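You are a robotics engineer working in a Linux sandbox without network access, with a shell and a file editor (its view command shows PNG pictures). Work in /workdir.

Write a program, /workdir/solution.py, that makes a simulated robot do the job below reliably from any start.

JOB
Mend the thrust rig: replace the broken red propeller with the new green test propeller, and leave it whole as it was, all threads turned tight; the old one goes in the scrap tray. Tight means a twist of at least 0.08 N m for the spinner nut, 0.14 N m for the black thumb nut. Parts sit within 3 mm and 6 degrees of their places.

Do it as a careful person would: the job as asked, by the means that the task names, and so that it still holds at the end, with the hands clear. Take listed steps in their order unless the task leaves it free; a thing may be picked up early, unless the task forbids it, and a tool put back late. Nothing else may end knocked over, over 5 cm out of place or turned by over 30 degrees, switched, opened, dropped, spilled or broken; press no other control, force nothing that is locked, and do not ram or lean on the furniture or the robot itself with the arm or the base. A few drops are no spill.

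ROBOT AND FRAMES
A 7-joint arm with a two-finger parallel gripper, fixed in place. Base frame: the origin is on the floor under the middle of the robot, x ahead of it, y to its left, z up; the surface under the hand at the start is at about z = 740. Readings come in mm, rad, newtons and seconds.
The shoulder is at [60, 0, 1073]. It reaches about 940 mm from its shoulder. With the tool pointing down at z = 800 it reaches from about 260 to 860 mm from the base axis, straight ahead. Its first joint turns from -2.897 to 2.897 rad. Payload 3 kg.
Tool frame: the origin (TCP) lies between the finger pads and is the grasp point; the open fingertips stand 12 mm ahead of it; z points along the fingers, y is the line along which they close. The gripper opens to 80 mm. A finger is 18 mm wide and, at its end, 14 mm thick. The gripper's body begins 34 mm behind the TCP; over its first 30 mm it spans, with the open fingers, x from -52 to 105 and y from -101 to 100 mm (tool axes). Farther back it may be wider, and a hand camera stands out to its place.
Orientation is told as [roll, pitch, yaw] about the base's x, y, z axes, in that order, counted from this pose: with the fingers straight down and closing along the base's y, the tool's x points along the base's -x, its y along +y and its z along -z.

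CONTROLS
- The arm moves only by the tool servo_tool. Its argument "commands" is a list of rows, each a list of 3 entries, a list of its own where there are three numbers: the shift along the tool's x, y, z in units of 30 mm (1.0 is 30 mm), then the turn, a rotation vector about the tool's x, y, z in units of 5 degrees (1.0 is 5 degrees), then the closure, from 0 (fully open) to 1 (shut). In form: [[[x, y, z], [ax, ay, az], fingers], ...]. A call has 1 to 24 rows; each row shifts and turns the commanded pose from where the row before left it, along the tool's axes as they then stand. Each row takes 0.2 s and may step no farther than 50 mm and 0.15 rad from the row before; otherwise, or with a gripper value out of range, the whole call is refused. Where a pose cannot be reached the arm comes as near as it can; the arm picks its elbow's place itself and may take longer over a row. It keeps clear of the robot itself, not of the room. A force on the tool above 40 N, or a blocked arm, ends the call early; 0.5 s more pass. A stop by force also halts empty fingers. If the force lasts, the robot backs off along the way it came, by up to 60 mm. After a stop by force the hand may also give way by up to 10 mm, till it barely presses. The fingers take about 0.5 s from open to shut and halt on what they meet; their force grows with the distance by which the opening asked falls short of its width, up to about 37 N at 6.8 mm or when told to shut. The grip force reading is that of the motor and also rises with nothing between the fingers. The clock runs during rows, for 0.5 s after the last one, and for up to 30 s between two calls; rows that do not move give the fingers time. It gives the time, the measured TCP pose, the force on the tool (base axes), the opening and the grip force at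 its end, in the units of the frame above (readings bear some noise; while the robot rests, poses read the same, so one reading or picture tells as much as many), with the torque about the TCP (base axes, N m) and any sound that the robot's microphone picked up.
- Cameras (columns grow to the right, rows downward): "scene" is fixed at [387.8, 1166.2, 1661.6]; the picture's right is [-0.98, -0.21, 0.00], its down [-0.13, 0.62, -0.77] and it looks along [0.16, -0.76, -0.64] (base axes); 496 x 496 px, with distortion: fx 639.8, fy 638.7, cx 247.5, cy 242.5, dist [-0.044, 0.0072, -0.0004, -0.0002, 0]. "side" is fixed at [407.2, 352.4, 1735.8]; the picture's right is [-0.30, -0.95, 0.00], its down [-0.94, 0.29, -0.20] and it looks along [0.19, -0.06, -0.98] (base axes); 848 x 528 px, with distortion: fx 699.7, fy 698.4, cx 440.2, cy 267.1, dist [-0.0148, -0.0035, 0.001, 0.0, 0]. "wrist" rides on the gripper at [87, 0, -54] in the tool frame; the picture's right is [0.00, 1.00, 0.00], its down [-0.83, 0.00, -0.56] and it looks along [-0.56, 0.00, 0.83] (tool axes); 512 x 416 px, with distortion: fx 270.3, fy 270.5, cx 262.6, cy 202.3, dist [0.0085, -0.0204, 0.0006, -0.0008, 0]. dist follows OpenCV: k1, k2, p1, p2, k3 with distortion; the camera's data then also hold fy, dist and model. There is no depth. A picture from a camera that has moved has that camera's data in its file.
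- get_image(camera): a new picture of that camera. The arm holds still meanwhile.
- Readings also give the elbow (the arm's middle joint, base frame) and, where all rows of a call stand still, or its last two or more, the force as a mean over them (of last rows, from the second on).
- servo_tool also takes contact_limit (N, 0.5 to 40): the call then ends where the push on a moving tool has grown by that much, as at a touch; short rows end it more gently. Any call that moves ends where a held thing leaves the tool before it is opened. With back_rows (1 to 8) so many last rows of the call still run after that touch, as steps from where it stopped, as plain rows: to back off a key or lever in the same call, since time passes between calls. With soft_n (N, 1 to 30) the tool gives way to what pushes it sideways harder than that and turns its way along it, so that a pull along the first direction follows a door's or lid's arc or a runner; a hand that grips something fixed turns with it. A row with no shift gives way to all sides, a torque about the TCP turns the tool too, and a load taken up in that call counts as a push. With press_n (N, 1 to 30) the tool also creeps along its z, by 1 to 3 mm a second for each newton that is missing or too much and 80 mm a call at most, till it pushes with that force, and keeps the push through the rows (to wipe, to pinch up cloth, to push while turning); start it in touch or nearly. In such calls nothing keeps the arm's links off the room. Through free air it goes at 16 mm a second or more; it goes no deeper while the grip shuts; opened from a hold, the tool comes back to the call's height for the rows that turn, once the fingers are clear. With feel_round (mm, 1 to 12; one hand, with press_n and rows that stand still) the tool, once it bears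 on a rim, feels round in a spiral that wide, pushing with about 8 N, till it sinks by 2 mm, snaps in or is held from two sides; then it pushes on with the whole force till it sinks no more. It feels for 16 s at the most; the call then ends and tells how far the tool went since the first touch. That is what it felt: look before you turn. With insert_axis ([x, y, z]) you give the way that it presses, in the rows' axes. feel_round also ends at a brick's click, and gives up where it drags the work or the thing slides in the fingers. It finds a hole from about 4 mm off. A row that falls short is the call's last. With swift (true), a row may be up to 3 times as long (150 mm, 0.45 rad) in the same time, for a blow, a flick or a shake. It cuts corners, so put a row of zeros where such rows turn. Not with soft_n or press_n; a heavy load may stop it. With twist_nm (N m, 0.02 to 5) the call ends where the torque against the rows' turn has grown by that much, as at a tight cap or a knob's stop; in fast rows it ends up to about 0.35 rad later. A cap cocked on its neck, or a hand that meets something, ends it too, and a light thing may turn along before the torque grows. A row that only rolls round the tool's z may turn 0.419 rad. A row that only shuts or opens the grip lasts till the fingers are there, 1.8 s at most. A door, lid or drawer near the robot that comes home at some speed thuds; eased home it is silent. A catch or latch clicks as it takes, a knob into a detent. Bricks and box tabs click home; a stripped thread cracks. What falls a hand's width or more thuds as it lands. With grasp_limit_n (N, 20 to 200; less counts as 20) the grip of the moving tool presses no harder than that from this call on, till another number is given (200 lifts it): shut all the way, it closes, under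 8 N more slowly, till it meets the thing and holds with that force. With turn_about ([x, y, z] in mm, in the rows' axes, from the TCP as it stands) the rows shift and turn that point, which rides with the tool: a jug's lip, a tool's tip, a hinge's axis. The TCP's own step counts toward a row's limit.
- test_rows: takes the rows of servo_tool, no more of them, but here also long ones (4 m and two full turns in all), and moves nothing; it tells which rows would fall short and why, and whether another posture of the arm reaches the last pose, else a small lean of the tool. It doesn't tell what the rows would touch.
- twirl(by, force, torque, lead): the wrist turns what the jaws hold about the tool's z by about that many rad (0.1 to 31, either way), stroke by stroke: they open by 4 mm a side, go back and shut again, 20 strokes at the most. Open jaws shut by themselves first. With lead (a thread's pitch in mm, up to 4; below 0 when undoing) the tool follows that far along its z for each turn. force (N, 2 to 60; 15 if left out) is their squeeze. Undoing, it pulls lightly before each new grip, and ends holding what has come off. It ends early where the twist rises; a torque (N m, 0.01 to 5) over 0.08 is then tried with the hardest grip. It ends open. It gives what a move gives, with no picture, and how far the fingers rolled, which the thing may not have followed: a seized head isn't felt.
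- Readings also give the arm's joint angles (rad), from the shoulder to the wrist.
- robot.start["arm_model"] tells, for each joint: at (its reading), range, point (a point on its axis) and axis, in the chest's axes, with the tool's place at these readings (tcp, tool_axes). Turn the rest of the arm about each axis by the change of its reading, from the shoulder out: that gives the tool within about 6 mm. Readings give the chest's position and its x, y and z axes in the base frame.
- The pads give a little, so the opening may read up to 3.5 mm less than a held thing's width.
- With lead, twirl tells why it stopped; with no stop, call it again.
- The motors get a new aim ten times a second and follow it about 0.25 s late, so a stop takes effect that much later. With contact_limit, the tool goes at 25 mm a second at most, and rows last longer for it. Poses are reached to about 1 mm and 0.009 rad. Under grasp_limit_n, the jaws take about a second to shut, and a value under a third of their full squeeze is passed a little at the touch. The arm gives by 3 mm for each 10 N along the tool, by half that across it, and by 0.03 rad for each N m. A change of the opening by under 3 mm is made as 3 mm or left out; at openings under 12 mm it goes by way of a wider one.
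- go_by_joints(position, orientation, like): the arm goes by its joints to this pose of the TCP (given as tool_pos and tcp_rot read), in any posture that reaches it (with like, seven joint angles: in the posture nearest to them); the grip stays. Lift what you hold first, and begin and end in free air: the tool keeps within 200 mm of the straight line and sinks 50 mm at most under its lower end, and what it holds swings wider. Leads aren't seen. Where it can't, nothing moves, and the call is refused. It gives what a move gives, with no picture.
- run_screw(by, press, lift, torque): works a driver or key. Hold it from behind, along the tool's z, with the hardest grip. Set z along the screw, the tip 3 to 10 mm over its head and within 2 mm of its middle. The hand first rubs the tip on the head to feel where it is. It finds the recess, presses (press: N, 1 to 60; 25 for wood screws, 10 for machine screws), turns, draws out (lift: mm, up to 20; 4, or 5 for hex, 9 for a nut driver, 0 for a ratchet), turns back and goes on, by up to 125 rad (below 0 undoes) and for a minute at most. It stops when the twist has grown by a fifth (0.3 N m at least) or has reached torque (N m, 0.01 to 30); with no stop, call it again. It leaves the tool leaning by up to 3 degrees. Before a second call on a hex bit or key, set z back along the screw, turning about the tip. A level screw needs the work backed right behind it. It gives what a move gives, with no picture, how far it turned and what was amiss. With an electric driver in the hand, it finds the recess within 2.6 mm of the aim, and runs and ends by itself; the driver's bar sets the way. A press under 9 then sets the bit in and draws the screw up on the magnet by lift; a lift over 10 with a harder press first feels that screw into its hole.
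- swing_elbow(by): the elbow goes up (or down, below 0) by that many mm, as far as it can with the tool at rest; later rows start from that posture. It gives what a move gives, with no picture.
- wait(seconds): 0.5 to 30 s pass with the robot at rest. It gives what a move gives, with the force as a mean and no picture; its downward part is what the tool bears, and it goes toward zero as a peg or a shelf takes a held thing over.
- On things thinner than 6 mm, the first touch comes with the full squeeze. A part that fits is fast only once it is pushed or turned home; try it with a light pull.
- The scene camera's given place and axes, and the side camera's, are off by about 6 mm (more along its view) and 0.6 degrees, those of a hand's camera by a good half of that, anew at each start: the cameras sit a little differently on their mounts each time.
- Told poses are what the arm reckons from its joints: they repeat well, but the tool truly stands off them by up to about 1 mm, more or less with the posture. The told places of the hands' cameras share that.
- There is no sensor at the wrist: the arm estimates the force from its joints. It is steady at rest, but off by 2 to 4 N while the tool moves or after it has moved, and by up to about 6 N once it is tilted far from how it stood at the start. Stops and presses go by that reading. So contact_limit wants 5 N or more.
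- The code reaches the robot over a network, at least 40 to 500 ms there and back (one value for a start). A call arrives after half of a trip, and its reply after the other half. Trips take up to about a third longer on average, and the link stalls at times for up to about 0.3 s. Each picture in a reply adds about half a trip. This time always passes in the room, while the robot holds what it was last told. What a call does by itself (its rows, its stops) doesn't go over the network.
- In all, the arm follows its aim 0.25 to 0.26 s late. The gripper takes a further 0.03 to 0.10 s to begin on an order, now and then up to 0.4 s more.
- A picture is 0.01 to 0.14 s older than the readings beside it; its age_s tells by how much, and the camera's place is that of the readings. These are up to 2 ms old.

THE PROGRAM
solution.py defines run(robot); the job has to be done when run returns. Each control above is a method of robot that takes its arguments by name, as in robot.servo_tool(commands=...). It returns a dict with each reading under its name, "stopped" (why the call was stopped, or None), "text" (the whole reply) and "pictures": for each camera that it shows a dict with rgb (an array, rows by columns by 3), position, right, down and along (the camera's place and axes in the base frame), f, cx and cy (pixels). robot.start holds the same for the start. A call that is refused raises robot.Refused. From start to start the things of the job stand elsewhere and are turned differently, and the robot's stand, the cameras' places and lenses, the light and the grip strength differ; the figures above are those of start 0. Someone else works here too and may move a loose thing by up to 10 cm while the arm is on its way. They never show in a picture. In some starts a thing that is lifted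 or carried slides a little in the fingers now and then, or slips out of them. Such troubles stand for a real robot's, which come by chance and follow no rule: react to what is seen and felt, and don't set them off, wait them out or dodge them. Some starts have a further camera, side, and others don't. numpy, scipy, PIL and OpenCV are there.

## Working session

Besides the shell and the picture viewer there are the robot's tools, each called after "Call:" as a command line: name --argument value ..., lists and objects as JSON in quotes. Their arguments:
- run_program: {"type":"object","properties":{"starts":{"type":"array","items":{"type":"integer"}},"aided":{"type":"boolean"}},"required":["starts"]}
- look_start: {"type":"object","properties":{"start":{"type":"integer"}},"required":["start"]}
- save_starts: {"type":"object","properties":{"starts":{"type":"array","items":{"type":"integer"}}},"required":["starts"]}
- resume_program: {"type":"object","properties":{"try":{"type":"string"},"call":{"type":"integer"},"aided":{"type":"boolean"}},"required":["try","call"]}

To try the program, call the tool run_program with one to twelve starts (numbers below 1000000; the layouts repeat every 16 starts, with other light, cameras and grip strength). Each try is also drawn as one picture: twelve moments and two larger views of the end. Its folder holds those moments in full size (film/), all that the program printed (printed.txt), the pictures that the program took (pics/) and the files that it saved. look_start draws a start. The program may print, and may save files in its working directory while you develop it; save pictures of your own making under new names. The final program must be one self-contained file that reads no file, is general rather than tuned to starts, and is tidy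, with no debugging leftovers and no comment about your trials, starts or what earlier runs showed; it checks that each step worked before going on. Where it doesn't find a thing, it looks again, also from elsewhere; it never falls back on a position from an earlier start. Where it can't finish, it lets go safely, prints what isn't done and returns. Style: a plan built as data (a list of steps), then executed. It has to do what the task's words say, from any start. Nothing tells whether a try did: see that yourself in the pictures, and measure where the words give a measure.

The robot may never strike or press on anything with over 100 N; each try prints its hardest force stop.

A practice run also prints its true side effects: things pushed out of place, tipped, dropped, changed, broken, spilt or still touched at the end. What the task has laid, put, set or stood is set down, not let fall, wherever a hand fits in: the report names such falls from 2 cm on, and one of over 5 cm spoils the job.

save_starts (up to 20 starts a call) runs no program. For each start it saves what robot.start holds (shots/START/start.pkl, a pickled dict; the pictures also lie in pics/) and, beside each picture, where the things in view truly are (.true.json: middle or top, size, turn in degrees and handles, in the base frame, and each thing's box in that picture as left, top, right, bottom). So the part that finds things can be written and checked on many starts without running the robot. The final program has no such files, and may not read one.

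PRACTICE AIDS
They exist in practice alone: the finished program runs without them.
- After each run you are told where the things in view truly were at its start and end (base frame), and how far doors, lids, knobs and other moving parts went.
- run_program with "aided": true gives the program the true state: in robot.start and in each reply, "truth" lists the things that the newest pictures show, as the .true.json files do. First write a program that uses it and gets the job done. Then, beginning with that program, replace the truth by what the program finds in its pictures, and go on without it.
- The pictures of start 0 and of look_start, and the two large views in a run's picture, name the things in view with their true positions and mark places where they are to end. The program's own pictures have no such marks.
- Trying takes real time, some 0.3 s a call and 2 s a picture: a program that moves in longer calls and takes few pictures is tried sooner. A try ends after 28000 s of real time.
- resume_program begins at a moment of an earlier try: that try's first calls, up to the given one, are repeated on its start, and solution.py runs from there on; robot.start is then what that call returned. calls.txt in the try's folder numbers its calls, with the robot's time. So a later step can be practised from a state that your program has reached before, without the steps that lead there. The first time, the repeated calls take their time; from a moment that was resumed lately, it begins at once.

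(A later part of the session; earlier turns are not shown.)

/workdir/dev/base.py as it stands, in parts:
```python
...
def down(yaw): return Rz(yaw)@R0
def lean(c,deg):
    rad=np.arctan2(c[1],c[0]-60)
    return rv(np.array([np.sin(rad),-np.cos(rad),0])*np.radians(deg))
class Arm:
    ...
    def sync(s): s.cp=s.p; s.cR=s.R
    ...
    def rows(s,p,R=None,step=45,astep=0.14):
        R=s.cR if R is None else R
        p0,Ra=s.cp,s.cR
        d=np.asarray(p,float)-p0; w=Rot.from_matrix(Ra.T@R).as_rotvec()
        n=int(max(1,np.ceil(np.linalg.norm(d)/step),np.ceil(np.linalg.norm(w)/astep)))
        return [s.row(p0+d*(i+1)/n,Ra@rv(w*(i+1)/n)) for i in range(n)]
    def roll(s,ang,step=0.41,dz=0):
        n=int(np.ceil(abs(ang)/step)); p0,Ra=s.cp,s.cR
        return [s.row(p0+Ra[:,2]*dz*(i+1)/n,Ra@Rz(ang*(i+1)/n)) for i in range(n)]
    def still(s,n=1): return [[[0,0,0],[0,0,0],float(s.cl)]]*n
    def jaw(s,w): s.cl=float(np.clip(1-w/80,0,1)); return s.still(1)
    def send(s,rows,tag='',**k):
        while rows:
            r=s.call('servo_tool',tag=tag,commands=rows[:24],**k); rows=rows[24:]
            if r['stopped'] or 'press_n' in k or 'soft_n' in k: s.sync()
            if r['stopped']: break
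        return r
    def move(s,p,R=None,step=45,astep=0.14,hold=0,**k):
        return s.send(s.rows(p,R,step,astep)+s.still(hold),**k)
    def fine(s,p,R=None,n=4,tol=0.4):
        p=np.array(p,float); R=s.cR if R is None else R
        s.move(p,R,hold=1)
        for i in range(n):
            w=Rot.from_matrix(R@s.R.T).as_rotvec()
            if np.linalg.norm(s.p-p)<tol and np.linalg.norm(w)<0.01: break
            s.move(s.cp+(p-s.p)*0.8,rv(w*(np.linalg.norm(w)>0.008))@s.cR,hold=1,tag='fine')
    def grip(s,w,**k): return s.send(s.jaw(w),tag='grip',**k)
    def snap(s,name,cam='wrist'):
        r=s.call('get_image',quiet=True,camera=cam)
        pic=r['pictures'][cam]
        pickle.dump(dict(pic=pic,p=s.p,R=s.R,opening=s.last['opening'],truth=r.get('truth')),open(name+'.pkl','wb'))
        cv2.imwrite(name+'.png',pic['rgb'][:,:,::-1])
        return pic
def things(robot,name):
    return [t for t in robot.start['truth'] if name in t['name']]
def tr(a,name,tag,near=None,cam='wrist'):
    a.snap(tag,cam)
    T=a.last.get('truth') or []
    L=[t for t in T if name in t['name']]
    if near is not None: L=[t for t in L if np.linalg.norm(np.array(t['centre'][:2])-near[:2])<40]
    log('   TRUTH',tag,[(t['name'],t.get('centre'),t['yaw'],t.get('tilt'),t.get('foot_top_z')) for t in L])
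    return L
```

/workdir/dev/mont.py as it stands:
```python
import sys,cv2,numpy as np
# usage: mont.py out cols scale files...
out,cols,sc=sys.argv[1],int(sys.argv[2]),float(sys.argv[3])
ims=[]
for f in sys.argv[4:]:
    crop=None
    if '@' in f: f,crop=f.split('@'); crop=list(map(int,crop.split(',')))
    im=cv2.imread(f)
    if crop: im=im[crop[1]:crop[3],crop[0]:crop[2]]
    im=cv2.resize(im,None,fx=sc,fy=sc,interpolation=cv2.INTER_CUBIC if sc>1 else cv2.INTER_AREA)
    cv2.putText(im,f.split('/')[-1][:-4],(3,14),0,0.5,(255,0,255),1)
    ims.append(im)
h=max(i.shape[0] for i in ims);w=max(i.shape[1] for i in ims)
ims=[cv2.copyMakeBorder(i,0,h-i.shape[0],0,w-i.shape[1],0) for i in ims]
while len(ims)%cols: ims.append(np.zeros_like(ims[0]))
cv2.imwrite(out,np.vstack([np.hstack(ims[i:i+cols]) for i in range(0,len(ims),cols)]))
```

```bash
cd /workdir; for d in $(ls -d runs/* | tail -2); do echo $d; cat $d/log.txt | cut -c1-260; done
```

```text
runs/005_start0
lean 0
   2.8 servo_tool  p [599.6 400.8 951. ] rot [0. 0. 0.] F [-0.1 -0.2 -0.4] T [-0.01 -0.12  0.03] op 80.0 g 0.0 j7 0.632 
   4.7 grip  p [600.  399.8 950.1] rot [0. 0. 0.] F [ 0.   -0.21 -0.39] T [ 0.05 -0.1   0.04] op 29.6 g 0.1 j7 0.632 
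   5.9 servo_tool  p [624.8 493.8 881.1] rot [-0.1  0.   0. ] F [-0.6 -0.6  1.1] T [-0.01 -0.12  0.06] op 29.6 g 0.0 j7 0.719 
   7.1 servo_tool  p [624.6 494.  880.6] rot [  0.    0.2 -65. ] F [-1.1  0.6  0.2] T [ 0.07 -0.27  0.21] op 29.6 g 0.0 j7 1.77 
  10.3 air-  p [624.8 493.3 880.7] rot [  -0.1    0.2 -120.6] F [-1.   0.5 -0.6] T [-0.05 -0.15  0.04] op 29.6 g 0.1 j7 -3.178 
  13.4 air+  p [624.9 493.8 880.1] rot [  0.    0.2 -65.2] F [-0.5 -0.5 -0.2] T [ 0.19 -0.21  0.06] op 29.6 g 0.1 j7 1.777 
  16.6 air-  p [625.  494.2 880.3] rot [   0.3    0.  -120.6] F [-0.6 -0.3 -1.5] T [ 0.04 -0.11  0.21] op 29.6 g 0.0 j7 -3.18 
  19.8 air+  p [624.9 494.1 880.6] rot [  0.1   0.2 -65.4] F [-0.2  0.1 -0.8] T [ 0.   -0.25  0.2 ] op 29.6 g 0.1 j7 1.773 
  20.8 servo_tool  p [624.5 493.9 858.2] rot [  0.    0.2 -64.8] F [-1.3  0.2 -0.1] T [-0.07 -0.26  0.14] op 29.6 g 0.1 j7 1.763 
  21.8 fine  p [625.5 494.  859.3] rot [  0.1   0.2 -64.8] F [-1.6  0.2 -0.8] T [-0.01 -0.23  0.11] op 29.6 g 0.1 j7 1.763 
  22.8 fine  p [624.4 494.  858.3] rot [  0.1   0.2 -64.8] F [-0.9  0.   0. ] T [ 0.07 -0.17  0.16] op 29.6 g 0.1 j7 1.763 
  23.8 fine  p [625.6 494.2 858.2] rot [  0.1   0.2 -64.8] F [-1.5 -0.3  0.3] T [ 0.08 -0.26  0.09] op 29.6 g 0.0 j7 1.763 
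  24.8 fine  p [624.3 494.1 859.4] rot [  0.1   0.2 -64.8] F [-0.5  0.1  0.4] T [ 0.11 -0.05  0.07] op 29.6 g 0.1 j7 1.763 
   TRUTH n0 [('black thumb nut', [625.0, 494.0, 850.0], -90.0, 0, [844.0, 856.0])]
  26.1 grip {'grasp_limit_n': 20} p [624.8 494.3 859.3] rot [  0.1   0.2 -64.8] F [-0.04 -0.07  0.29] T [ 0.08 -0.03  0.12] op 20.0 g 18.0 j7 1.763 
  26.9 slow  p [624.7 494.3 859.3] rot [  0.    0.2 -62.8] F [-0.8  0.  -0.5] T [ 0.18 -0.04  0.02] op 20.0 g 18.1 j7 1.73 
  27.7 slow  p [624.8 494.3 859.3] rot [  0.    0.2 -60.3] F [-2.2 -0.5 -0.3] T [ 0.25 -0.22  0.04] op 20.0 g 18.5 j7 1.689 
  28.5 slow  p [624.8 494.3 859.3] rot [  0.    0.2 -58.1] F [-1.5 -1.2 -0.1] T [ 0.24 -0.09  0.1 ] op 20.0 g 17.6 j7 1.655 
  29.3 slow  p [624.8 494.3 859.3] rot [  0.    0.2 -55.7] F [ 1.1  0.3 -0.4] T [ 0.17 -0.14  0.1 ] op 20.0 g 17.9 j7 1.616 
  30.0 slow  p [624.8 494.3 859.3] rot [  0.    0.2 -53.4] F [-0.8 -0.4 -0.1] T [ 0.09 -0.11  0.1 ] op 20.0 g 18.2 j7 1.58 
  30.8 slow  p [624.8 494.3 859.3] rot [  0.    0.2 -51.1] F [ 0.2  0.  -0.2] T [ 0.08 -0.12  0.14] op 20.0 g 18.1 j7 1.543 
  31.6 slow  p [624.7 494.3 859.3] rot [  0.    0.2 -48.7] F [ 0.9 -0.8 -0.8] T [ 0.19 -0.07  0.15] op 20.0 g 17.6 j7 1.504 
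  32.4 slow  p [624.8 494.3 859.3] rot [ -0.1   0.2 -46.3] F [-0.7 -1.   0.3] T [ 0.26 -0.14  0.1 ] op 20.0 g 18.4 j7 1.464 
  35.6 undo  p [624.8 494.2 860.1] rot [   0.1    0.3 -120.9] F [-0.9 -0.7 -0.1] T [ 0.12 -0.11  0.11] op 20.0 g 17.8 j7 -3.161 
  39.0 back  p [624.7 494.7 860.5] rot [  0.    0.1 -65.2] F [-1.4 -0.2 -0.2] T [ 0.04 -0.2   0.12] op 29.2 g 0.1 j7 1.773 
   TRUTH n1 [('black thumb nut', [625.0, 494.0, 851.0], -148.0, 0, [845.0, 857.0])]
  40.4 grip {'grasp_limit_n': 20} p [624.8 494.5 860.4] rot [  0.    0.1 -64.9] F [-1.4  -0.42 -0.06] T [ 0.03 -0.16  0.13] op 20.0 g 17.1 j7 1.768 
  43.6 undo  p [624.9 494.5 861.1] rot [  -0.1   -0.2 -121.1] F [-1.3  0.1  0.4] T [ 0.06 -0.18  0.02] op 20.0 g 17.3 j7 -3.161 
  47.0 back  p [624.4 494.7 861.5] rot [  0.1   0.1 -65.2] F [-0.7 -0.1  0.5] T [ 0.16 -0.15  0.07] op 29.2 g 0.1 j7 1.775 
   TRUTH n2 [('black thumb nut', [625.0, 494.0, 852.0], 156.0, 0, [846.0, 858.0])]
  48.3 grip {'grasp_limit_n': 20} p [624.9 494.2 861.6] rot [  0.1   0.1 -64.9] F [-1.56 -0.05 -0.16] T [-0.01 -0.27  0.09] op 20.0 g 18.4 j7 1.768 
  51.5 undo  p [624.9 494.3 862.4] rot [   0.2    0.1 -120.8] F [-1.   0.5  0.1] T [ 0.06 -0.08  0.14] op 19.6 g 17.8 j7 -3.163 
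  54.9 back  p [624.3 493.9 863.7] rot [  0.1  -0.2 -65.1] F [-0.9 -0.4  0.4] T [ 0.   -0.08  0.13] op 29.6 g 0.1 j7 1.777 
   TRUTH n3 [('black thumb nut', [625.0, 494.0, 852.0], 97.0, 0, [846.0, 858.0])]
  56.3 grip {'grasp_limit_n': 20} p [625.  494.  862.8] rot [  0.1  -0.2 -64.9] F [-0.27 -0.3  -0.19] T [ 0.01 -0.09  0.08] op 20.4 g 17.5 j7 1.772 
  59.5 undo  p [624.6 494.1 863.5] rot [   0.2    0.2 -120.9] F [-0.2 -0.6 -1.1] T [ 0.15 -0.23  0.03] op 20.4 g 17.1 j7 -3.161 
  63.0 back  p [624.5 494.  864.5] rot [  0.1   0.1 -65.2] F [-1.   0.  -0.3] T [ 0.09 -0.23  0.12] op 29.2 g 0.1 j7 1.775 
  64.2 grip {'grasp_limit_n': 20} p [624.9 494.  864.4] rot [  0.    0.1 -65. ] F [-0.04  0.52 -0.58] T [-0.01 -0.17  0.12] op 19.6 g 18.3 j7 1.772 
  67.5 undo  p [624.7 494.3 865.1] rot [   0.    -0.1 -121. ] F [-0.9  0.1 -0.4] T [ 0.1  -0.14  0.07] op 19.6 g 18.1 j7 -3.163 
  71.0 back  p [624.6 493.4 865.6] rot [  0.    0.  -65.1] F [-1.  -0.4  0.4] T [ 0.12 -0.18  0.12] op 29.6 g 0.0 j7 1.775 
  72.2 grip {'grasp_limit_n': 20} p [624.6 494.6 865.9] rot [  0.1   0.1 -64.9] F [-0.94  1.17  1.  ] T [ 0.07 -0.21  0.11] op 20.0 g 18.6 j7 1.772 
  75.4 undo  p [625.1 494.6 866.9] rot [  -0.1   -0.1 -120.9] F [-1.4  0.1 -1.3] T [ 0.03 -0.38  0.1 ] op 20.0 g 17.9 j7 -3.166 
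  76.6 pull  p [625.1 494.6 866.9] rot [  -0.1   -0.2 -121.1] F [-0.47  0.25 -5.59] T [ 0.03 -0.33  0.08] op 20.0 g 17.5 j7 -3.164 
   TRUTH n6 [('black thumb nut', [625.0, 494.0, 854.0], -71.0, 0, [848.0, 861.0])]
  77.5 servo_tool  p [625.1 494.6 866.9] rot [  -0.1   -0.1 -121.1] F [-1.7 -1.1 -2.2] T [ 0.01 -0.28  0.09] op 20.0 g 17.7 j7 -3.164 
  81.1 back  p [624.8 493.9 866.2] rot [  0.2   0.2 -65.1] F [-0.6  0.7 -0.9] T [-0.04 -0.18  0.09] op 28.8 g 0.1 j7 1.773 
  82.3 grip {'grasp_limit_n': 20} p [624.8 494.  867.2] rot [  0.3   0.2 -64.8] F [-0.89  0.51  0.61] T [ 0.05 -0.2   0.06] op 19.6 g 17.9 j7 1.77 
  85.5 undo  p [624.6 493.9 868.2] rot [  -0.1    0.2 -120.9] F [-0.3  0.3 -0.4] T [-0.04 -0.07  0.08] op 19.6 g 17.5 j7 -3.164 
  86.7 pull  p [624.6 494.  868.2] rot [  -0.1    0.2 -121.1] F [ 0.34  0.52 -4.71] T [-0.02 -0.06  0.08] op 19.6 g 17.4 j7 -3.163 
   TRUTH n7 [('black thumb nut', [625.0, 494.0, 855.0], -126.0, 0, [849.0, 861.0])]
  87.7 servo_tool  p [624.6 493.9 868.2] rot [  -0.1    0.3 -121.1] F [-1.2 -0.7 -1.5] T [-0.04 -0.04  0.05] op 19.6 g 17.3 j7 -3.161 
  91.2 back  p [624.3 494.4 868.4] rot [  0.    0.2 -65.3] F [-0.8 -0.6  0. ] T [ 0.09 -0.26  0.22] op 29.6 g 0.1 j7 1.777 
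  92.7 grip {'grasp_limit_n': 20} p [624.6 494.4 868.5] rot [  0.    0.2 -64.7] F [-0.6  -0.51 -0.13] T [ 0.1  -0.27  0.21] op 20.0 g 17.8 j7 1.768 
  95.8 undo  p [624.5 494.6 869.3] rot [   0.1    0.  -121.2] F [-0.3 -0.6  0.2] T [ 0.17 -0.12  0.06] op 20.0 g 17.8 j7 -3.159 
  97.0 pull  p [624.4 494.1 871.6] rot [   0.1    0.1 -121.1] F [-0.95  0.16  0.07] T [ 0.1  -0.2   0.04] op 20.0 g 17.9 j7 -3.159 
   TRUTH n8 [('black thumb nut', [625.0, 494.0, 858.0], 177.0, 0, [852.0, 864.0])]
  98.0 servo_tool  p [624.5 494.1 886.5] rot [   0.1    0.1 -121.2] F [ 1.5 -0.1 -0.8] T [0.06 0.08 0.06] op 20.0 g 17.8 j7 -3.164 
   TRUTH off [('black thumb nut', [625.0, 494.0, 873.0], 177.0, 0, [867.0, 879.0])]
real 85.19302248954773
runs/005_start2
lean 7.47826560725771
   3.3 servo_tool  p [599.2 400.2 950.5] rot [ 0.   0.  -0.1] F [ 0.2 -0.1  0.2] T [ 0.21  0.26 -0.12] op 80.0 g 0.0 j7 0.567 
   5.6 grip  p [600.5 399.7 949.7] rot [ 0.   0.  -0.1] F [-0.38 -0.01  0.3 ] T [0.01 0.13 0.12] op 29.7 g 0.1 j7 0.565 
   7.4 servo_tool  p [722.2 491.  879.5] rot [ 4.4 -5.9 -0.4] F [-0.1  0.5 -0.5] T [-0.09  0.25  0.12] op 29.7 g 0.1 j7 0.592 
   8.9 servo_tool  p [722.2 491.2 879.5] rot [  6.8   2.5 -72.3] F [ 0.8 -0.1 -0.6] T [ 0.13  0.24 -0.04] op 29.7 g 0.0 j7 1.808 
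  12.3 air-  p [722.6 491.2 879.7] rot [   2.     7.2 -127.7] F [ 0.9 -0.5  0.8] T [ 0.17  0.23 -0.02] op 29.7 g 0.1 j7 -3.286 
  15.7 air+  p [722.7 491.  879.1] rot [  7.    2.5 -72.4] F [ 1.8  0.9 -0.7] T [0.01 0.3  0.03] op 29.7 g 0.0 j7 1.812 
  19.1 air-  p [721.7 491.4 879.3] rot [   2.     7.2 -127.7] F [ 1.4 -1.6 -0.3] T [0.13 0.33 0.  ] op 29.7 g 0.1 j7 -3.285 
  22.5 air+  p [721.9 491.7 879.8] rot [  7.1   2.3 -72.3] F [ 0.   0.4 -0.6] T [ 0.13  0.09 -0.06] op 29.7 g 0.1 j7 1.812 
  23.7 servo_tool  p [724.2 493.1 858.7] rot [  7.1   2.2 -71.8] F [-0.4  0.8  1.2] T [-0.06  0.11 -0.02] op 29.7 g 0.0 j7 1.81 
   TRUTH n0 [('black thumb nut', [725.0, 494.0, 850.0], -90.0, 0, [844.0, 856.0])]
  29.9 grip {'grasp_limit_n': 20} p [723.8 493.2 858.7] rot [  7.    2.7 -72.1] F [ 2.15  3.24 -0.17] T [ 0.03  0.41 -0.16] op 21.6 g 18.4 j7 1.812 
  30.9 slow  p [723.7 493.3 858.8] rot [  6.8   2.3 -70.2] F [ 1.7  3.5 -0.9] T [-0.01  0.39  0.11] op 21.9 g 19.8 j7 1.782 
  31.9 slow  p [722.9 495.2 858.7] rot [  6.9   2.1 -67.7] F [ 1.   7.9 -2.1] T [ 0.    0.13 -0.19] op 21.4 g 16.7 j7 1.742 
  32.8 slow  p [723.2 495.4 859.1] rot [  7.1   1.5 -65.3] F [ 0.9  7.6 -0.5] T [0.07 0.12 0.05] op 20.2 g 17.7 j7 1.705 
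  33.8 slow  p [723.2 495.3 859.1] rot [  7.1   1.3 -63.3] F [ 1.7  8.  -1. ] T [ 0.09  0.2  -0.26] op 20.2 g 18.1 j7 1.67 
  34.8 slow  p [723.1 495.3 859.2] rot [  7.2   1.2 -61.2] F [ 1.8  8.  -0.4] T [ 0.19  0.02 -0.34] op 20.2 g 18.0 j7 1.632 
  35.8 slow  p [722.9 495.6 859.5] rot [  7.    0.9 -58.8] F [ 2.7  8.8 -1.3] T [-0.06  0.52 -0.33] op 20.2 g 18.1 j7 1.595 
  36.8 slow  p [722.9 495.6 859.6] rot [  7.2   0.6 -56.7] F [1.4 8.  0.1] T [-0.05  0.56 -0.26] op 20.0 g 18.5 j7 1.557 
  37.8 slow  p [722.8 495.5 859.7] rot [  7.1   0.2 -53.7] F [0.6 7.9 0. ] T [ 0.14  0.53 -0.04] op 20.0 g 17.9 j7 1.506 
  41.7 undo  p [724.4 493.4 860.1] rot [   1.7    7.4 -128.2] F [-1.5  0.8  2.3] T [ 0.1   0.18 -0.01] op 19.8 g 18.4 j7 -3.293 
  45.3 back  p [724.8 491.7 861. ] rot [  7.    2.1 -72.4] F [ 3.7 -1.   3.4] T [-0.16  0.17  0.12] op 29.2 g 0.0 j7 1.817 
   TRUTH n1 [('black thumb nut', [725.0, 494.0, 851.0], -129.0, 0, [845.0, 857.0])]
  47.0 grip {'grasp_limit_n': 20} p [724.6 493.1 859.5] rot [  7.1   2.2 -72.2] F [3.24 0.41 1.23] T [ 0.16  0.29 -0.09] op 20.7 g 18.2 j7 1.815 
  50.6 undo  p [724.4 493.7 861.4] rot [   1.9    7.3 -128.1] F [3.4 2.7 1.2] T [0.25 0.08 0.14] op 19.8 g 18.8 j7 -3.293 
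  55.2 back  p [724.  492.4 861.3] rot [  7.    2.2 -72.6] F [ 0.1 -2.   2.8] T [0.1  0.05 0.03] op 29.7 g 0.0 j7 1.836 
   TRUTH n2 [('black thumb nut', [725.0, 494.0, 852.0], -164.0, 0, [846.0, 858.0])]
  57.0 grip {'grasp_limit_n': 20} p [724.5 493.1 860.4] rot [  7.    2.3 -72.1] F [1.64 0.49 0.43] T [-0.15  0.31  0.21] op 20.7 g 17.1 j7 1.829 
  60.4 undo  p [724.3 493.4 862.5] rot [   1.9    7.3 -128. ] F [ 5.7  4.9 -1.1] T [ 0.04  0.05 -0.04] op 20.5 g 17.6 j7 -3.283 
  64.6 back  p [724.3 492.7 861.8] rot [  6.9   2.5 -72.5] F [-0.3  0.8 -0.4] T [ 0.06  0.14 -0.02] op 29.4 g 0.1 j7 1.841 
   TRUTH n3 [('black thumb nut', [725.0, 494.0, 853.0], 144.0, 0, [847.0, 859.0])]
  66.5 grip {'grasp_limit_n': 20} p [724.6 492.6 862.1] rot [  6.8   2.5 -71.9] F [ 1.09  1.   -0.21] T [0.03 0.26 0.16] op 20.0 g 18.4 j7 1.833 
  69.9 undo  p [724.1 493.1 862.6] rot [   1.7    7.5 -128.3] F [ 3.2  4.3 -1.1] T [ 0.13  0.26 -0.01] op 19.8 g 18.1 j7 -3.272 
  73.8 back  p [723.7 493.5 863.9] rot [  7.1   2.3 -72.1] F [ 0.9 -1.7  0.4] T [0.25 0.28 0.15] op 29.7 g 0.0 j7 1.841 
  75.5 grip {'grasp_limit_n': 20} p [724.1 493.2 863.4] rot [  7.    2.3 -71.9] F [3.77 0.39 0.87] T [0.25 0.36 0.16] op 20.7 g 18.5 j7 1.838 
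  79.3 undo  p [723.9 492.9 863.4] rot [   1.6    7.3 -128.4] F [ 2.3  2.1 -0.8] T [ 0.19  0.43 -0.01] op 19.8 g 16.9 j7 -3.271 
  83.3 back  p [723.4 492.4 865.2] rot [  7.1   2.3 -72.1] F [-0.3 -0.9  1.2] T [ 0.01  0.02 -0.05] op 29.7 g 0.0 j7 1.843 
  84.7 grip {'grasp_limit_n': 20} p [724.3 492.5 865. ] rot [  6.9   2.3 -71.9] F [1.57 0.21 1.19] T [-0.03  0.06  0.  ] op 20.7 g 18.6 j7 1.841 
  88.7 undo  p [723.4 492.2 864.8] rot [   1.9    7.3 -128.2] F [2.5 0.4 1.5] T [-0.01  0.34 -0.03] op 19.8 g 17.9 j7 -3.266 
  90.1 pull  p [723.4 492.2 864.8] rot [   1.8    7.2 -128.2] F [ 4.23  2.17 -2.8 ] T [ 0.    0.37 -0.09] op 19.8 g 17.6 j7 -3.266 
   TRUTH n6 [('black thumb nut', [725.0, 494.0, 855.0], -55.0, 0, [849.0, 861.0])]
  91.4 servo_tool  p [722.3 492.3 875.6] rot [   2.     7.  -128.2] F [-3.   2.3 -4.9] T [-0.12  0.03 -0.24] op 16.8 g 0.1 j7 -3.264 
   TRUTH off [('black thumb nut', [725.0, 494.0, 855.0], -54.0, 0, [849.0, 861.0])]
real 91.59881544113159
```

```bash
cd /workdir/runs; python3 ../dev/mont.py ../view/a.png 3 3 005_start0/n0.png@160,200,360,400 005_start0/n8.png@160,200,360,400 005_start0/off.png@160,200,360,400
```

```text
(no output)
```

View /workdir/view/a.png

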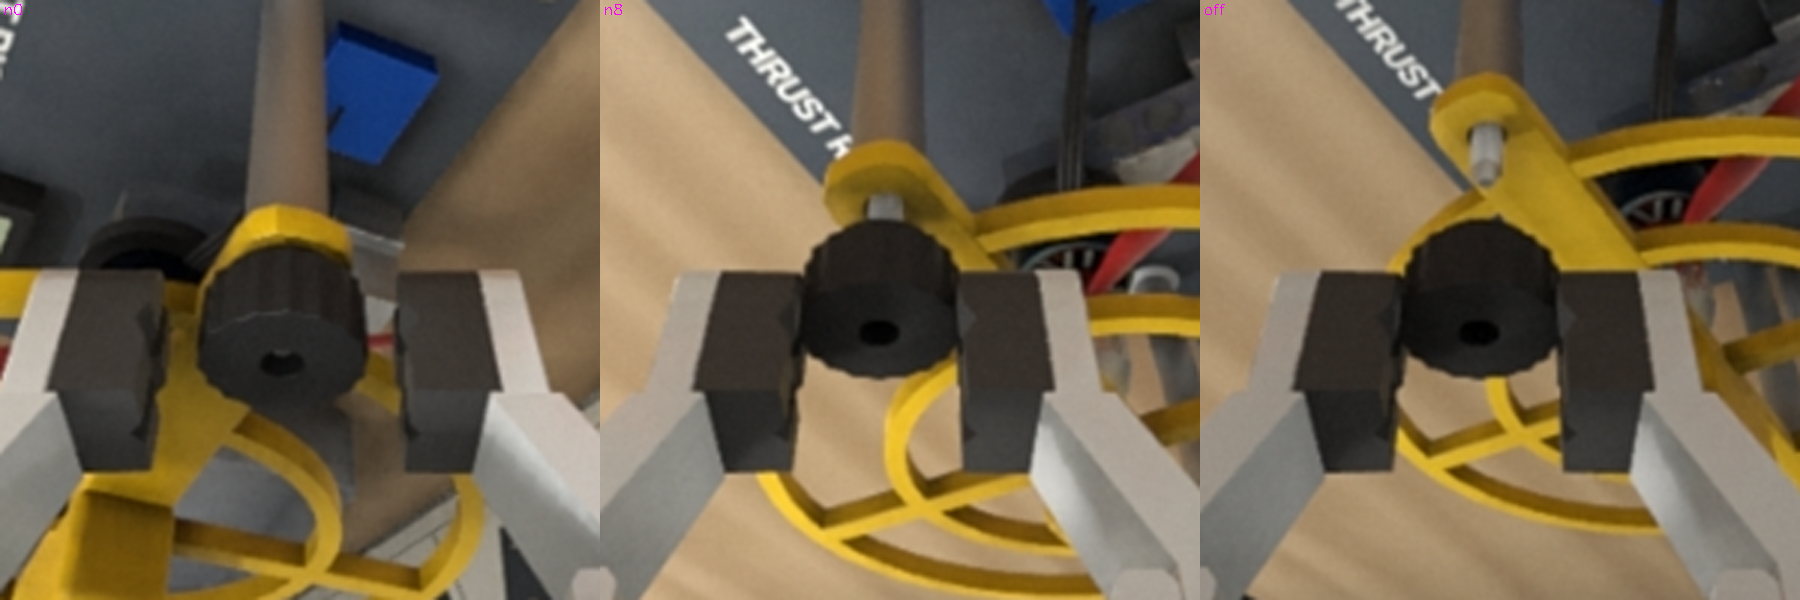

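```bash
cd /workdir; cat > dev/ops.py <<'EOF'
def need_lean(c):
    r=np.hypot(c[0]-60,c[1]); return max(0,(r-797)/4.2)
def at(a,p,R=None,tol=0.45,n=4):
    a.sync() if np.linalg.norm(a.cp-a.p)>1.0 else None
    a.fine(p,R,tol=tol,n=n)
def unscrew(a,base,width,name,sure=4,pitch=0.8,hold=13.5):
    L=lean(base,need_lean(base)); ax=L@UP; R=L@down(0)
    mid=np.array(base)+UP*6
    a.move(mid+UP*70,R)
    a.send(a.jaw(width+9)+a.roll(1.85-a.j7))
    R=a.cR
    a.move(mid+ax*25)
    for i in range(16):
        p=mid+ax*(hold-6)+UP*(0.67*i)
        at(a,p,R,tol=0.7,n=2)
        a.grip(0,grasp_limit_n=20)
        a.send(a.roll(-5.3,dz=-0.67),tag='undo')
        if i>=sure:
            z=a.cp.copy(); z0=a.p[2]
            a.send(a.rows(z+UP*3,step=1)+a.still(2),tag='pull')
            if a.p[2]-z0>1.8: break
            a.send(a.rows(z))
        a.send(a.jaw(width+9)+a.roll(5.3),tag='back')
        a.sync()
    tr(a,name,name[:4]+'_off%d'%base[1],base)
    a.move(a.cp+UP*20,step=10)
    tr(a,name,name[:4]+'_up%d'%base[1],base)
def put(a,xy,z,R,width,name,tag):
    a.move(np.r_[a.cp[:2],905])
    a.move(np.r_[xy,905],R)
    a.move(np.r_[xy,z+8],R)
    tr(a,name,tag+'_held',np.array(xy))
    a.move(np.r_[xy,z-6],R,step=1,contact_limit=5,tag='touch')
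    a.grip(width+12)
    a.move(a.cp+UP*30)
    tr(a,name,tag+'_put',np.array(xy))
    a.move(np.r_[xy,905])
EOF
cat > dev/e5.py <<'EOF'
def run(robot):
    a=Arm(robot)
    c=np.array(things(robot,'guard')[0]['centre']); c[2]=0
    tray=np.array(things(robot,'tray')[0]['top'])
    a.move([600,400,950],down(0))
    for s,park in ((-1,[-130,-90]),(1,[-130,140])):
        unscrew(a,c+[0,82*s,844],20,'thumb',sure=6)
        a.move(np.r_[a.cp[:2],905])
        a.send(a.roll(0.6-a.j7))
        put(a,c[:2]+park,753.5,down(0),20,'thumb','nut%d'%s)
    R=down(np.pi/2)
    a.move(c+[0,0,905],R); a.grip(40); a.snap('guard_above')
    at(a,c+[0,0,858],R); a.grip(0,grasp_limit_n=30)
    a.move(a.cp+UP*20,step=5); tr(a,'guard','guard_up')
    put(a,c[:2]+[-175,20],759,R,20,'guard','guard')
    a.move(c+[0,0,900],down(0)); a.snap('open1')
    a.move(c+[0,0,860],down(0)); a.snap('open2')
    a.move(c+[0,82,880],down(0)); a.snap('open3')
    unscrew(a,c+[0,0,816],15,'spinner',sure=2)
    a.move(np.r_[a.cp[:2],905])
    a.send(a.roll(0.6-a.j7))
    put(a,c[:2]+[-190,-110],753.5,down(0),15,'spinner','spin')
    R=down(np.radians(35))
    a.move(c+[0,0,905],R); a.grip(30); a.move(c+[0,0,850],R); a.snap('red_above')
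    at(a,c+[0,0,819.5],R); a.grip(0,grasp_limit_n=20); tr(a,'red','red_grip')
    a.move(a.cp+UP*20,step=2); tr(a,'red','red_up')
    a.move(a.cp+UP*20); tr(a,'red','red_up2')
    put(a,tray[:2],757,down(np.pi/2),13,'red','red')
    a.move(c+[0,0,905],down(0)); a.move(c+[0,0,850]); a.snap('shaft')
    a.move(c+[0,0,905],down(0))
EOF
cat dev/base.py dev/ops.py dev/e5.py > solution.py
```

```text
(no output)
```

Call:
run_program --starts '[0]' --aided true

```text
start 0: the program ran to its end; ended at 363 s after 228 calls; force stops 0; side effects: none; picture: runs/006_start0/film.png
truly, at the start (base frame, mm): green test propeller middle [540.0, 96.0, 762.0], turned -78.0 degrees; propeller guard middle [625.0, 412.0, 850.0], turned -90.0 degrees; spinner nut middle [625.0, 412.0, 826.0], turned -90.0 degrees; black thumb nut middle [625.0, 330.0, 850.0], turned -90.0 degrees; black thumb nut middle [625.0, 494.0, 850.0], turned -90.0 degrees; broken red propeller middle [634.0, 418.0, 811.0], turned -145.0 degrees; scrap tray top [686.0, 221.0, 744.0], turned 92.0 degrees; propeller peg middle [540.0, 96.0, 753.0], turned -78.0 degrees
truly, at the end (base frame, mm): green test propeller middle [540.0, 96.0, 762.0], turned -78.0 degrees; propeller guard middle [450.0, 432.0, 751.0], turned -90.0 degrees; spinner nut middle [435.0, 301.0, 750.0], turned -69.0 degrees; black thumb nut middle [494.0, 322.0, 746.0], turned -54.0 degrees; black thumb nut middle [494.0, 550.0, 746.0], turned -62.0 degrees; broken red propeller middle [685.0, 232.0, 748.0], turned -90.0 degrees; scrap tray top [686.0, 221.0, 744.0], turned 92.0 degrees; scrap tray middle [686.0, 221.0, 755.0], turned 92.0 degrees; timer cover middle [698.0, 642.0, 758.0], turned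 0.0 degrees; timer battery middle [550.0, 640.0, 751.0], turned -82.0 degrees; thrust rig leaflet middle [899.0, 291.0, 873.0], turned -97.0 degrees; propeller peg middle [540.0, 96.0, 753.0], turned -78.0 degrees
```

```bash
cd /workdir; for d in $(ls -d runs/* | tail -1); do echo $d; grep -E "TRUTH|pull|touch|stopped|limit_n': 30" $d/log.txt | cut -c1-240; grep -c undo $d/log.txt; done
```

```text
runs/006_start0
  74.4 pull  p [625.  330.1 862.3] rot [   0.1   -0.1 -132.2] F [ 1.96  5.12 -6.13] T [ 0.   -0.11  0.16] op 19.6 g 17.7 j7 -3.065 
  88.1 pull  p [625.9 330.  866.1] rot [   0.4   -0.4 -133.2] F [-0.04 -0.52 -0.17] T [ 0.11 -0.1   0.  ] op 20.4 g 16.9 j7 -3.054 
   TRUTH thum_off330 [('black thumb nut', [626.0, 330.0, 859.0], 172.0, 1, [853.0, 865.0])]
   TRUTH thum_up330 [('black thumb nut', [626.0, 331.0, 879.0], 172.0, 1, [873.0, 886.0])]
   TRUTH nut-1_held [('black thumb nut', [494.0, 321.0, 755.0], -54.0, 1, [749.0, 761.0])]
  99.9 touch {'contact_limit': 5} p [494.7 321.9 753.1] rot [0.1 0.3 0.5] F [-1.2  1.   1.8] T [-0.04 -0.24  0.11] op 20.4 g 16.7 j7 0.717 stopped in row 12: the force on the tool changed by as much as was asked; the commanded pose now lies
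   TRUTH nut-1_put [('black thumb nut', [494.0, 322.0, 746.0], -54.0, 0, [740.0, 752.0])]
 175.7 pull  p [624.9 494.3 862.8] rot [   0.2   -0.1 -117.9] F [ 0.95  2.09 -7.31] T [-0.14 -0.06  0.  ] op 20.0 g 17.9 j7 -3.173 
 188.1 pull  p [625.  493.8 866.4] rot [   0.1   -0.2 -117.7] F [-0.5   1.25  0.42] T [-0.04 -0.19  0.16] op 20.0 g 17.6 j7 -3.18 
   TRUTH thum_off494 [('black thumb nut', [625.0, 494.0, 859.0], 180.0, 0, [853.0, 865.0])]
   TRUTH thum_up494 [('black thumb nut', [625.0, 494.0, 880.0], 180.0, 0, [874.0, 886.0])]
   TRUTH nut1_held [('black thumb nut', [494.0, 550.0, 754.0], -62.0, 0, [748.0, 760.0])]
 199.8 touch {'contact_limit': 5} p [494.5 550.8 753.4] rot [-0.2  0.   0.5] F [-0.7  1.5  0.6] T [-0.21 -0.1   0.17] op 20.0 g 17.5 j7 1.023 stopped in row 12: the force on the tool changed by as much as was asked; the commanded pose now l
   TRUTH nut1_put [('black thumb nut', [494.0, 550.0, 746.0], -62.0, 0, [740.0, 752.0])]
 211.0 grip {'grasp_limit_n': 30} p [625.5 412.1 858.4] rot [ 0.  -0.1 90. ] F [ 0.36  0.07 -0.11] T [0.08 0.04 0.08] op 17.6 g 29.6 j7 -0.73 
   TRUTH guard_up [('propeller guard', [625.0, 412.0, 866.0], -90.0, 0, [855.0, 877.0])]
   TRUTH guard_held [('propeller guard', [450.0, 433.0, 754.0], -90.0, 0, [743.0, 765.0])]
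 218.2 touch {'contact_limit': 5} p [450.  432.4 763.7] rot [ 0.  -0.1 90. ] F [-1.7  0.   0.5] T [ 0.13 -0.23  0.08] op 17.2 g 29.1 j7 -0.384 stopped in row 5: the force on the tool changed by as much as was asked; the commanded pose now l
   TRUTH guard_put [('propeller guard', [450.0, 432.0, 751.0], -90.0, 0, [740.0, 762.0])]
 257.8 pull  p [624.7 412.1 831.6] rot [   0.2   -0.1 -120.5] F [ 0.    1.22 -8.02] T [ 0.12 -0.18  0.2 ] op 15.2 g 18.1 j7 -3.101 
 270.9 pull  p [624.8 412.2 832. ] rot [   0.2    0.  -120.6] F [-1.42  0.81 -5.82] T [-0.02 -0.24  0.03] op 14.8 g 18.5 j7 -3.098 
 283.4 pull  p [624.8 412.1 833.2] rot [   0.2   -0.2 -120.9] F [ 0.38  0.49 -6.72] T [ 0.07 -0.04  0.07] op 15.2 g 17.6 j7 -3.093 
 295.4 pull  p [624.7 411.8 833.6] rot [   0.1   -0.2 -120.7] F [-0.84  0.38 -8.81] T [ 0.03 -0.27  0.05] op 15.2 g 17.5 j7 -3.096 
 308.4 pull  p [624.8 412.2 834.3] rot [   0.3   -0.3 -121. ] F [-0.33  0.62 -7.16] T [ 0.03 -0.19  0.08] op 15.2 g 17.1 j7 -3.091 
 319.9 pull  p [625.  411.4 838.5] rot [   0.    -0.2 -120.8] F [-0.61  0.74  0.33] T [-0.02 -0.09  0.12] op 14.8 g 16.9 j7 -3.098 
   TRUTH spin_off412 [('spinner nut', [625.0, 411.0, 835.0], 169.0, 0, [825.0, 846.0])]
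   TRUTH spin_up412 [('spinner nut', [625.0, 412.0, 856.0], 169.0, 0, [845.0, 866.0])]
   TRUTH spin_held [('spinner nut', [435.0, 301.0, 758.0], -69.0, 0, [747.0, 768.0])]
 332.2 touch {'contact_limit': 5} p [435.1 301.  754.8] rot [ 0.1 -0.1  0.1] F [-1.6  0.5  0.2] T [-0.07 -0.27  0.2 ] op 14.4 g 18.9 j7 0.969 stopped in row 11: the force on the tool changed by as much as was asked; the commanded pose now l
   TRUTH spin_put [('spinner nut', [435.0, 301.0, 750.0], -69.0, 0, [740.0, 761.0])]
   TRUTH red_grip [('broken red propeller', [635.0, 418.0, 811.0], -145.0, 0, [806.0, 816.0])]
   TRUTH red_up [('broken red propeller', [634.0, 419.0, 831.0], -145.0, 0, [826.0, 836.0])]
   TRUTH red_up2 [('broken red propeller', [634.0, 418.0, 852.0], -145.0, 0, [847.0, 857.0])]
   TRUTH red_held [('broken red propeller', [685.0, 232.0, 756.0], -90.0, 0, [751.0, 760.0])]
 355.0 touch {'contact_limit': 5} p [685.2 221.4 757.3] rot [ 0.  -0.1 90. ] F [-1.  -0.4  0.6] T [ 0.17 -0.16  0.25] op 14.4 g 20.3 j7 -0.916 stopped in row 11: the force on the tool changed by as much as was asked; the commanded pose now 
   TRUTH red_put [('broken red propeller', [685.0, 232.0, 748.0], -90.0, 0, [744.0, 753.0])]
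24
```

```bash
cd /workdir/runs/006_start0; grep -B3 -A6 "limit_n': 30" log.txt | cut -c1-200; grep "stopped in" log.txt | head -1 | cut -c150-; python3 ../../dev/mont.py ../../view/a.png 4 0.97 guard_above.png guard_up.png guard_put.png open1.png open2.png spin_up412.png spin_put.png nut1_put.png red_above.png red_up2.png red_put.png shaft.png
```

```text
 207.2 grip  p [624.6 410.9 905.3] rot [ 0.  -0.1 90. ] F [ 0.35  0.8  -0.22] T [-0.09 -0.04  0.1 ] op 40.0 g 0.0 j7 -0.747 
 208.6 servo_tool  p [624.8 412.  857.3] rot [ 0.  -0.1 90. ] F [0.2 0.  0.4] T [0.1  0.   0.11] op 40.0 g 0.0 j7 -0.73 
 209.6 fine  p [624.7 412.  858.1] rot [ 0.  -0.1 90. ] F [0.2 0.3 0.2] T [ 0.05 -0.03  0.09] op 40.0 g 0.1 j7 -0.73 
 211.0 grip {'grasp_limit_n': 30} p [625.5 412.1 858.4] rot [ 0.  -0.1 90. ] F [ 0.36  0.07 -0.11] T [0.08 0.04 0.08] op 17.6 g 29.6 j7 -0.73 
 212.4 servo_tool  p [625.  412.3 878.4] rot [ 0.  -0.1 90. ] F [-0.9  0.5 -2.2] T [ 0.   -0.31 -0.01] op 17.2 g 29.1 j7 -0.737 
   TRUTH guard_up [('propeller guard', [625.0, 412.0, 866.0], -90.0, 0, [855.0, 877.0])]
 213.4 servo_tool  p [625.3 411.9 904.1] rot [ 0.  -0.1 90. ] F [ 0.2  0.2 -0.3] T [-0.05 -0.2   0.19] op 17.2 g 28.8 j7 -0.747 
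 214.9 servo_tool  p [449.9 432.1 904.5] rot [ 0.  -0.1 90.1] F [-0.2 -0.3 -0.4] T [ 0.08 -0.16  0.07] op 17.2 g 29.2 j7 -0.541 
 216.3 servo_tool  p [450.  432.6 766.8] rot [ 0.  -0.1 90. ] F [-0.8  0.9 -0.8] T [-0.08 -0.22  0.02] op 17.2 g 29.7 j7 -0.386 
   TRUTH guard_held [('propeller guard', [450.0, 433.0, 754.0], -90.0, 0, [743.0, 765.0])]
 row 12: the force on the tool changed by as much as was asked; the commanded pose now lies on the row's line, as far along as the tool got
```

View /workdir/view/a.png

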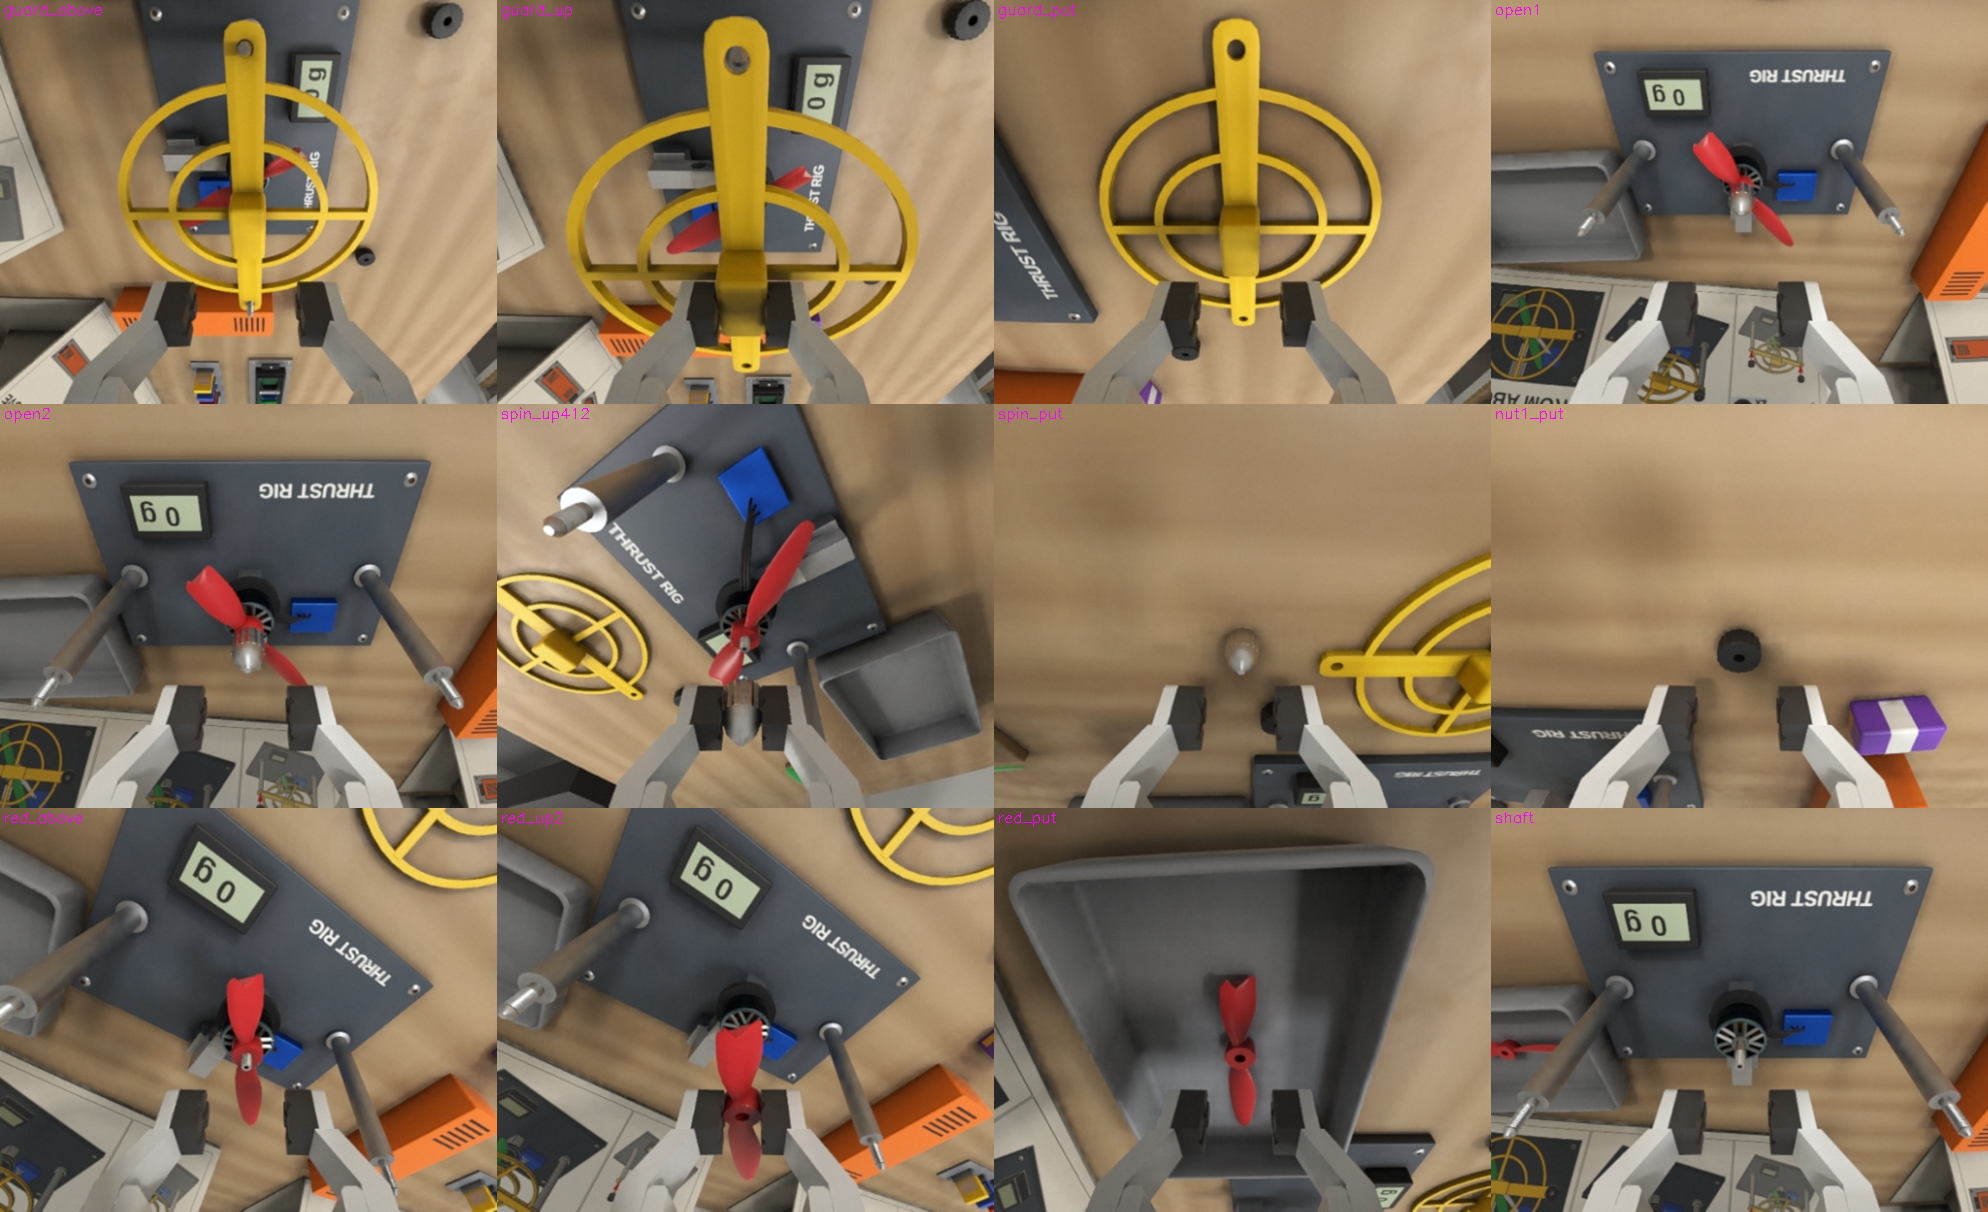

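```bash
cd /workdir; cat >> dev/ops.py <<'EOF'
def pick(a,p,R,width,name,tag,force=20):
    p=np.array(p,float)
    a.move(np.r_[a.cp[:2],905]); a.jaw(width+14)
    a.move(np.r_[p[:2],905],R)
    a.move(p+UP*35,R); a.snap(tag+'_above')
    at(a,p,R); a.grip(0,grasp_limit_n=force)
    a.move(a.cp+UP*16,step=3); tr(a,name,tag+'_lift',p)
    a.move(np.r_[a.cp[:2],905])
EOF
cat > dev/e6.py <<'EOF'
def run(robot):
    a=Arm(robot)
    c=np.array([625,412,0.])
    pick(a,[540,96,771.5],down(np.radians(102)),14,'green','green')
    R=down(np.radians(35))
    a.move(c+[0,0,905],R)
    a.move(c+[0,0,860],R); tr(a,'green','green_over')
    for off in ([2.5,0],[0,1.8],[-1.5,0],[0,-1.2],[0,0]):
        at(a,c+np.r_[off,842],R,tol=0.35)
        a.move(a.cp-UP*26,step=1,contact_limit=6,tag='touch %s'%off)
        tr(a,'green','green_t')
        if off!=[0,0]: a.move(a.cp*[1,1,0]+UP*842,step=4)
    a.grip(26); a.move(a.cp+UP*30); tr(a,'green','green_on')
    pick(a,[435,301,753.5],down(0),15,'spinner','spin')
    a.move(c+[0,0,905],down(0)); a.send(a.roll(-3.4-a.j7)); R=a.cR
    for off in ([2.5,0],[0,1.8],[-1.5,0],[0,0]):
        at(a,c+np.r_[off,843],R,tol=0.35)
        a.move(a.cp-UP*20,step=1,contact_limit=6,tag='touch %s'%off)
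        tr(a,'spinner','spin_t')
        if off!=[0,0]: a.move(a.cp*[1,1,0]+UP*843,step=4)
EOF
cat dev/base.py dev/ops.py dev/e6.py > solution.py
```

```text
(no output)
```

Call:
resume_program --try "006_start0" --call 228 --aided true

```text
start 0: the program ran to its end; ended at 471 s after 84 calls; force stops 0; side effects: ts spinner is still touched; picture: runs/007_start0/film.png
truly, at the start (base frame, mm): green test propeller middle [540.0, 96.0, 762.0], turned -78.0 degrees; propeller guard middle [625.0, 412.0, 850.0], turned -90.0 degrees; spinner nut middle [625.0, 412.0, 826.0], turned -90.0 degrees; black thumb nut middle [625.0, 330.0, 850.0], turned -90.0 degrees; black thumb nut middle [625.0, 494.0, 850.0], turned -90.0 degrees; broken red propeller middle [634.0, 418.0, 811.0], turned -145.0 degrees; scrap tray top [686.0, 221.0, 744.0], turned 92.0 degrees; propeller peg middle [540.0, 96.0, 753.0], turned -78.0 degrees
truly, at the end (base frame, mm): green test propeller middle [626.0, 412.0, 811.0], turned -145.0 degrees; propeller guard middle [450.0, 432.0, 751.0], turned -90.0 degrees; spinner nut middle [625.0, 412.0, 831.0], turned 170.0 degrees; black thumb nut middle [494.0, 322.0, 746.0], turned -54.0 degrees; black thumb nut middle [494.0, 550.0, 746.0], turned -62.0 degrees; broken red propeller middle [685.0, 232.0, 748.0], turned -90.0 degrees; scrap tray top [686.0, 221.0, 744.0], turned 92.0 degrees; scrap tray middle [686.0, 221.0, 755.0], turned 92.0 degrees; timer cover middle [698.0, 642.0, 758.0], turned 0.0 degrees; timer battery middle [550.0, 640.0, 751.0], turned -82.0 degrees; thrust rig leaflet middle [899.0, 291.0, 873.0], turned -97.0 degrees; propeller peg middle [540.0, 96.0, 753.0], turned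 -78.0 degrees; yellow receiver card middle [712.0, 848.0, 763.0], turned -90.0 degrees
```

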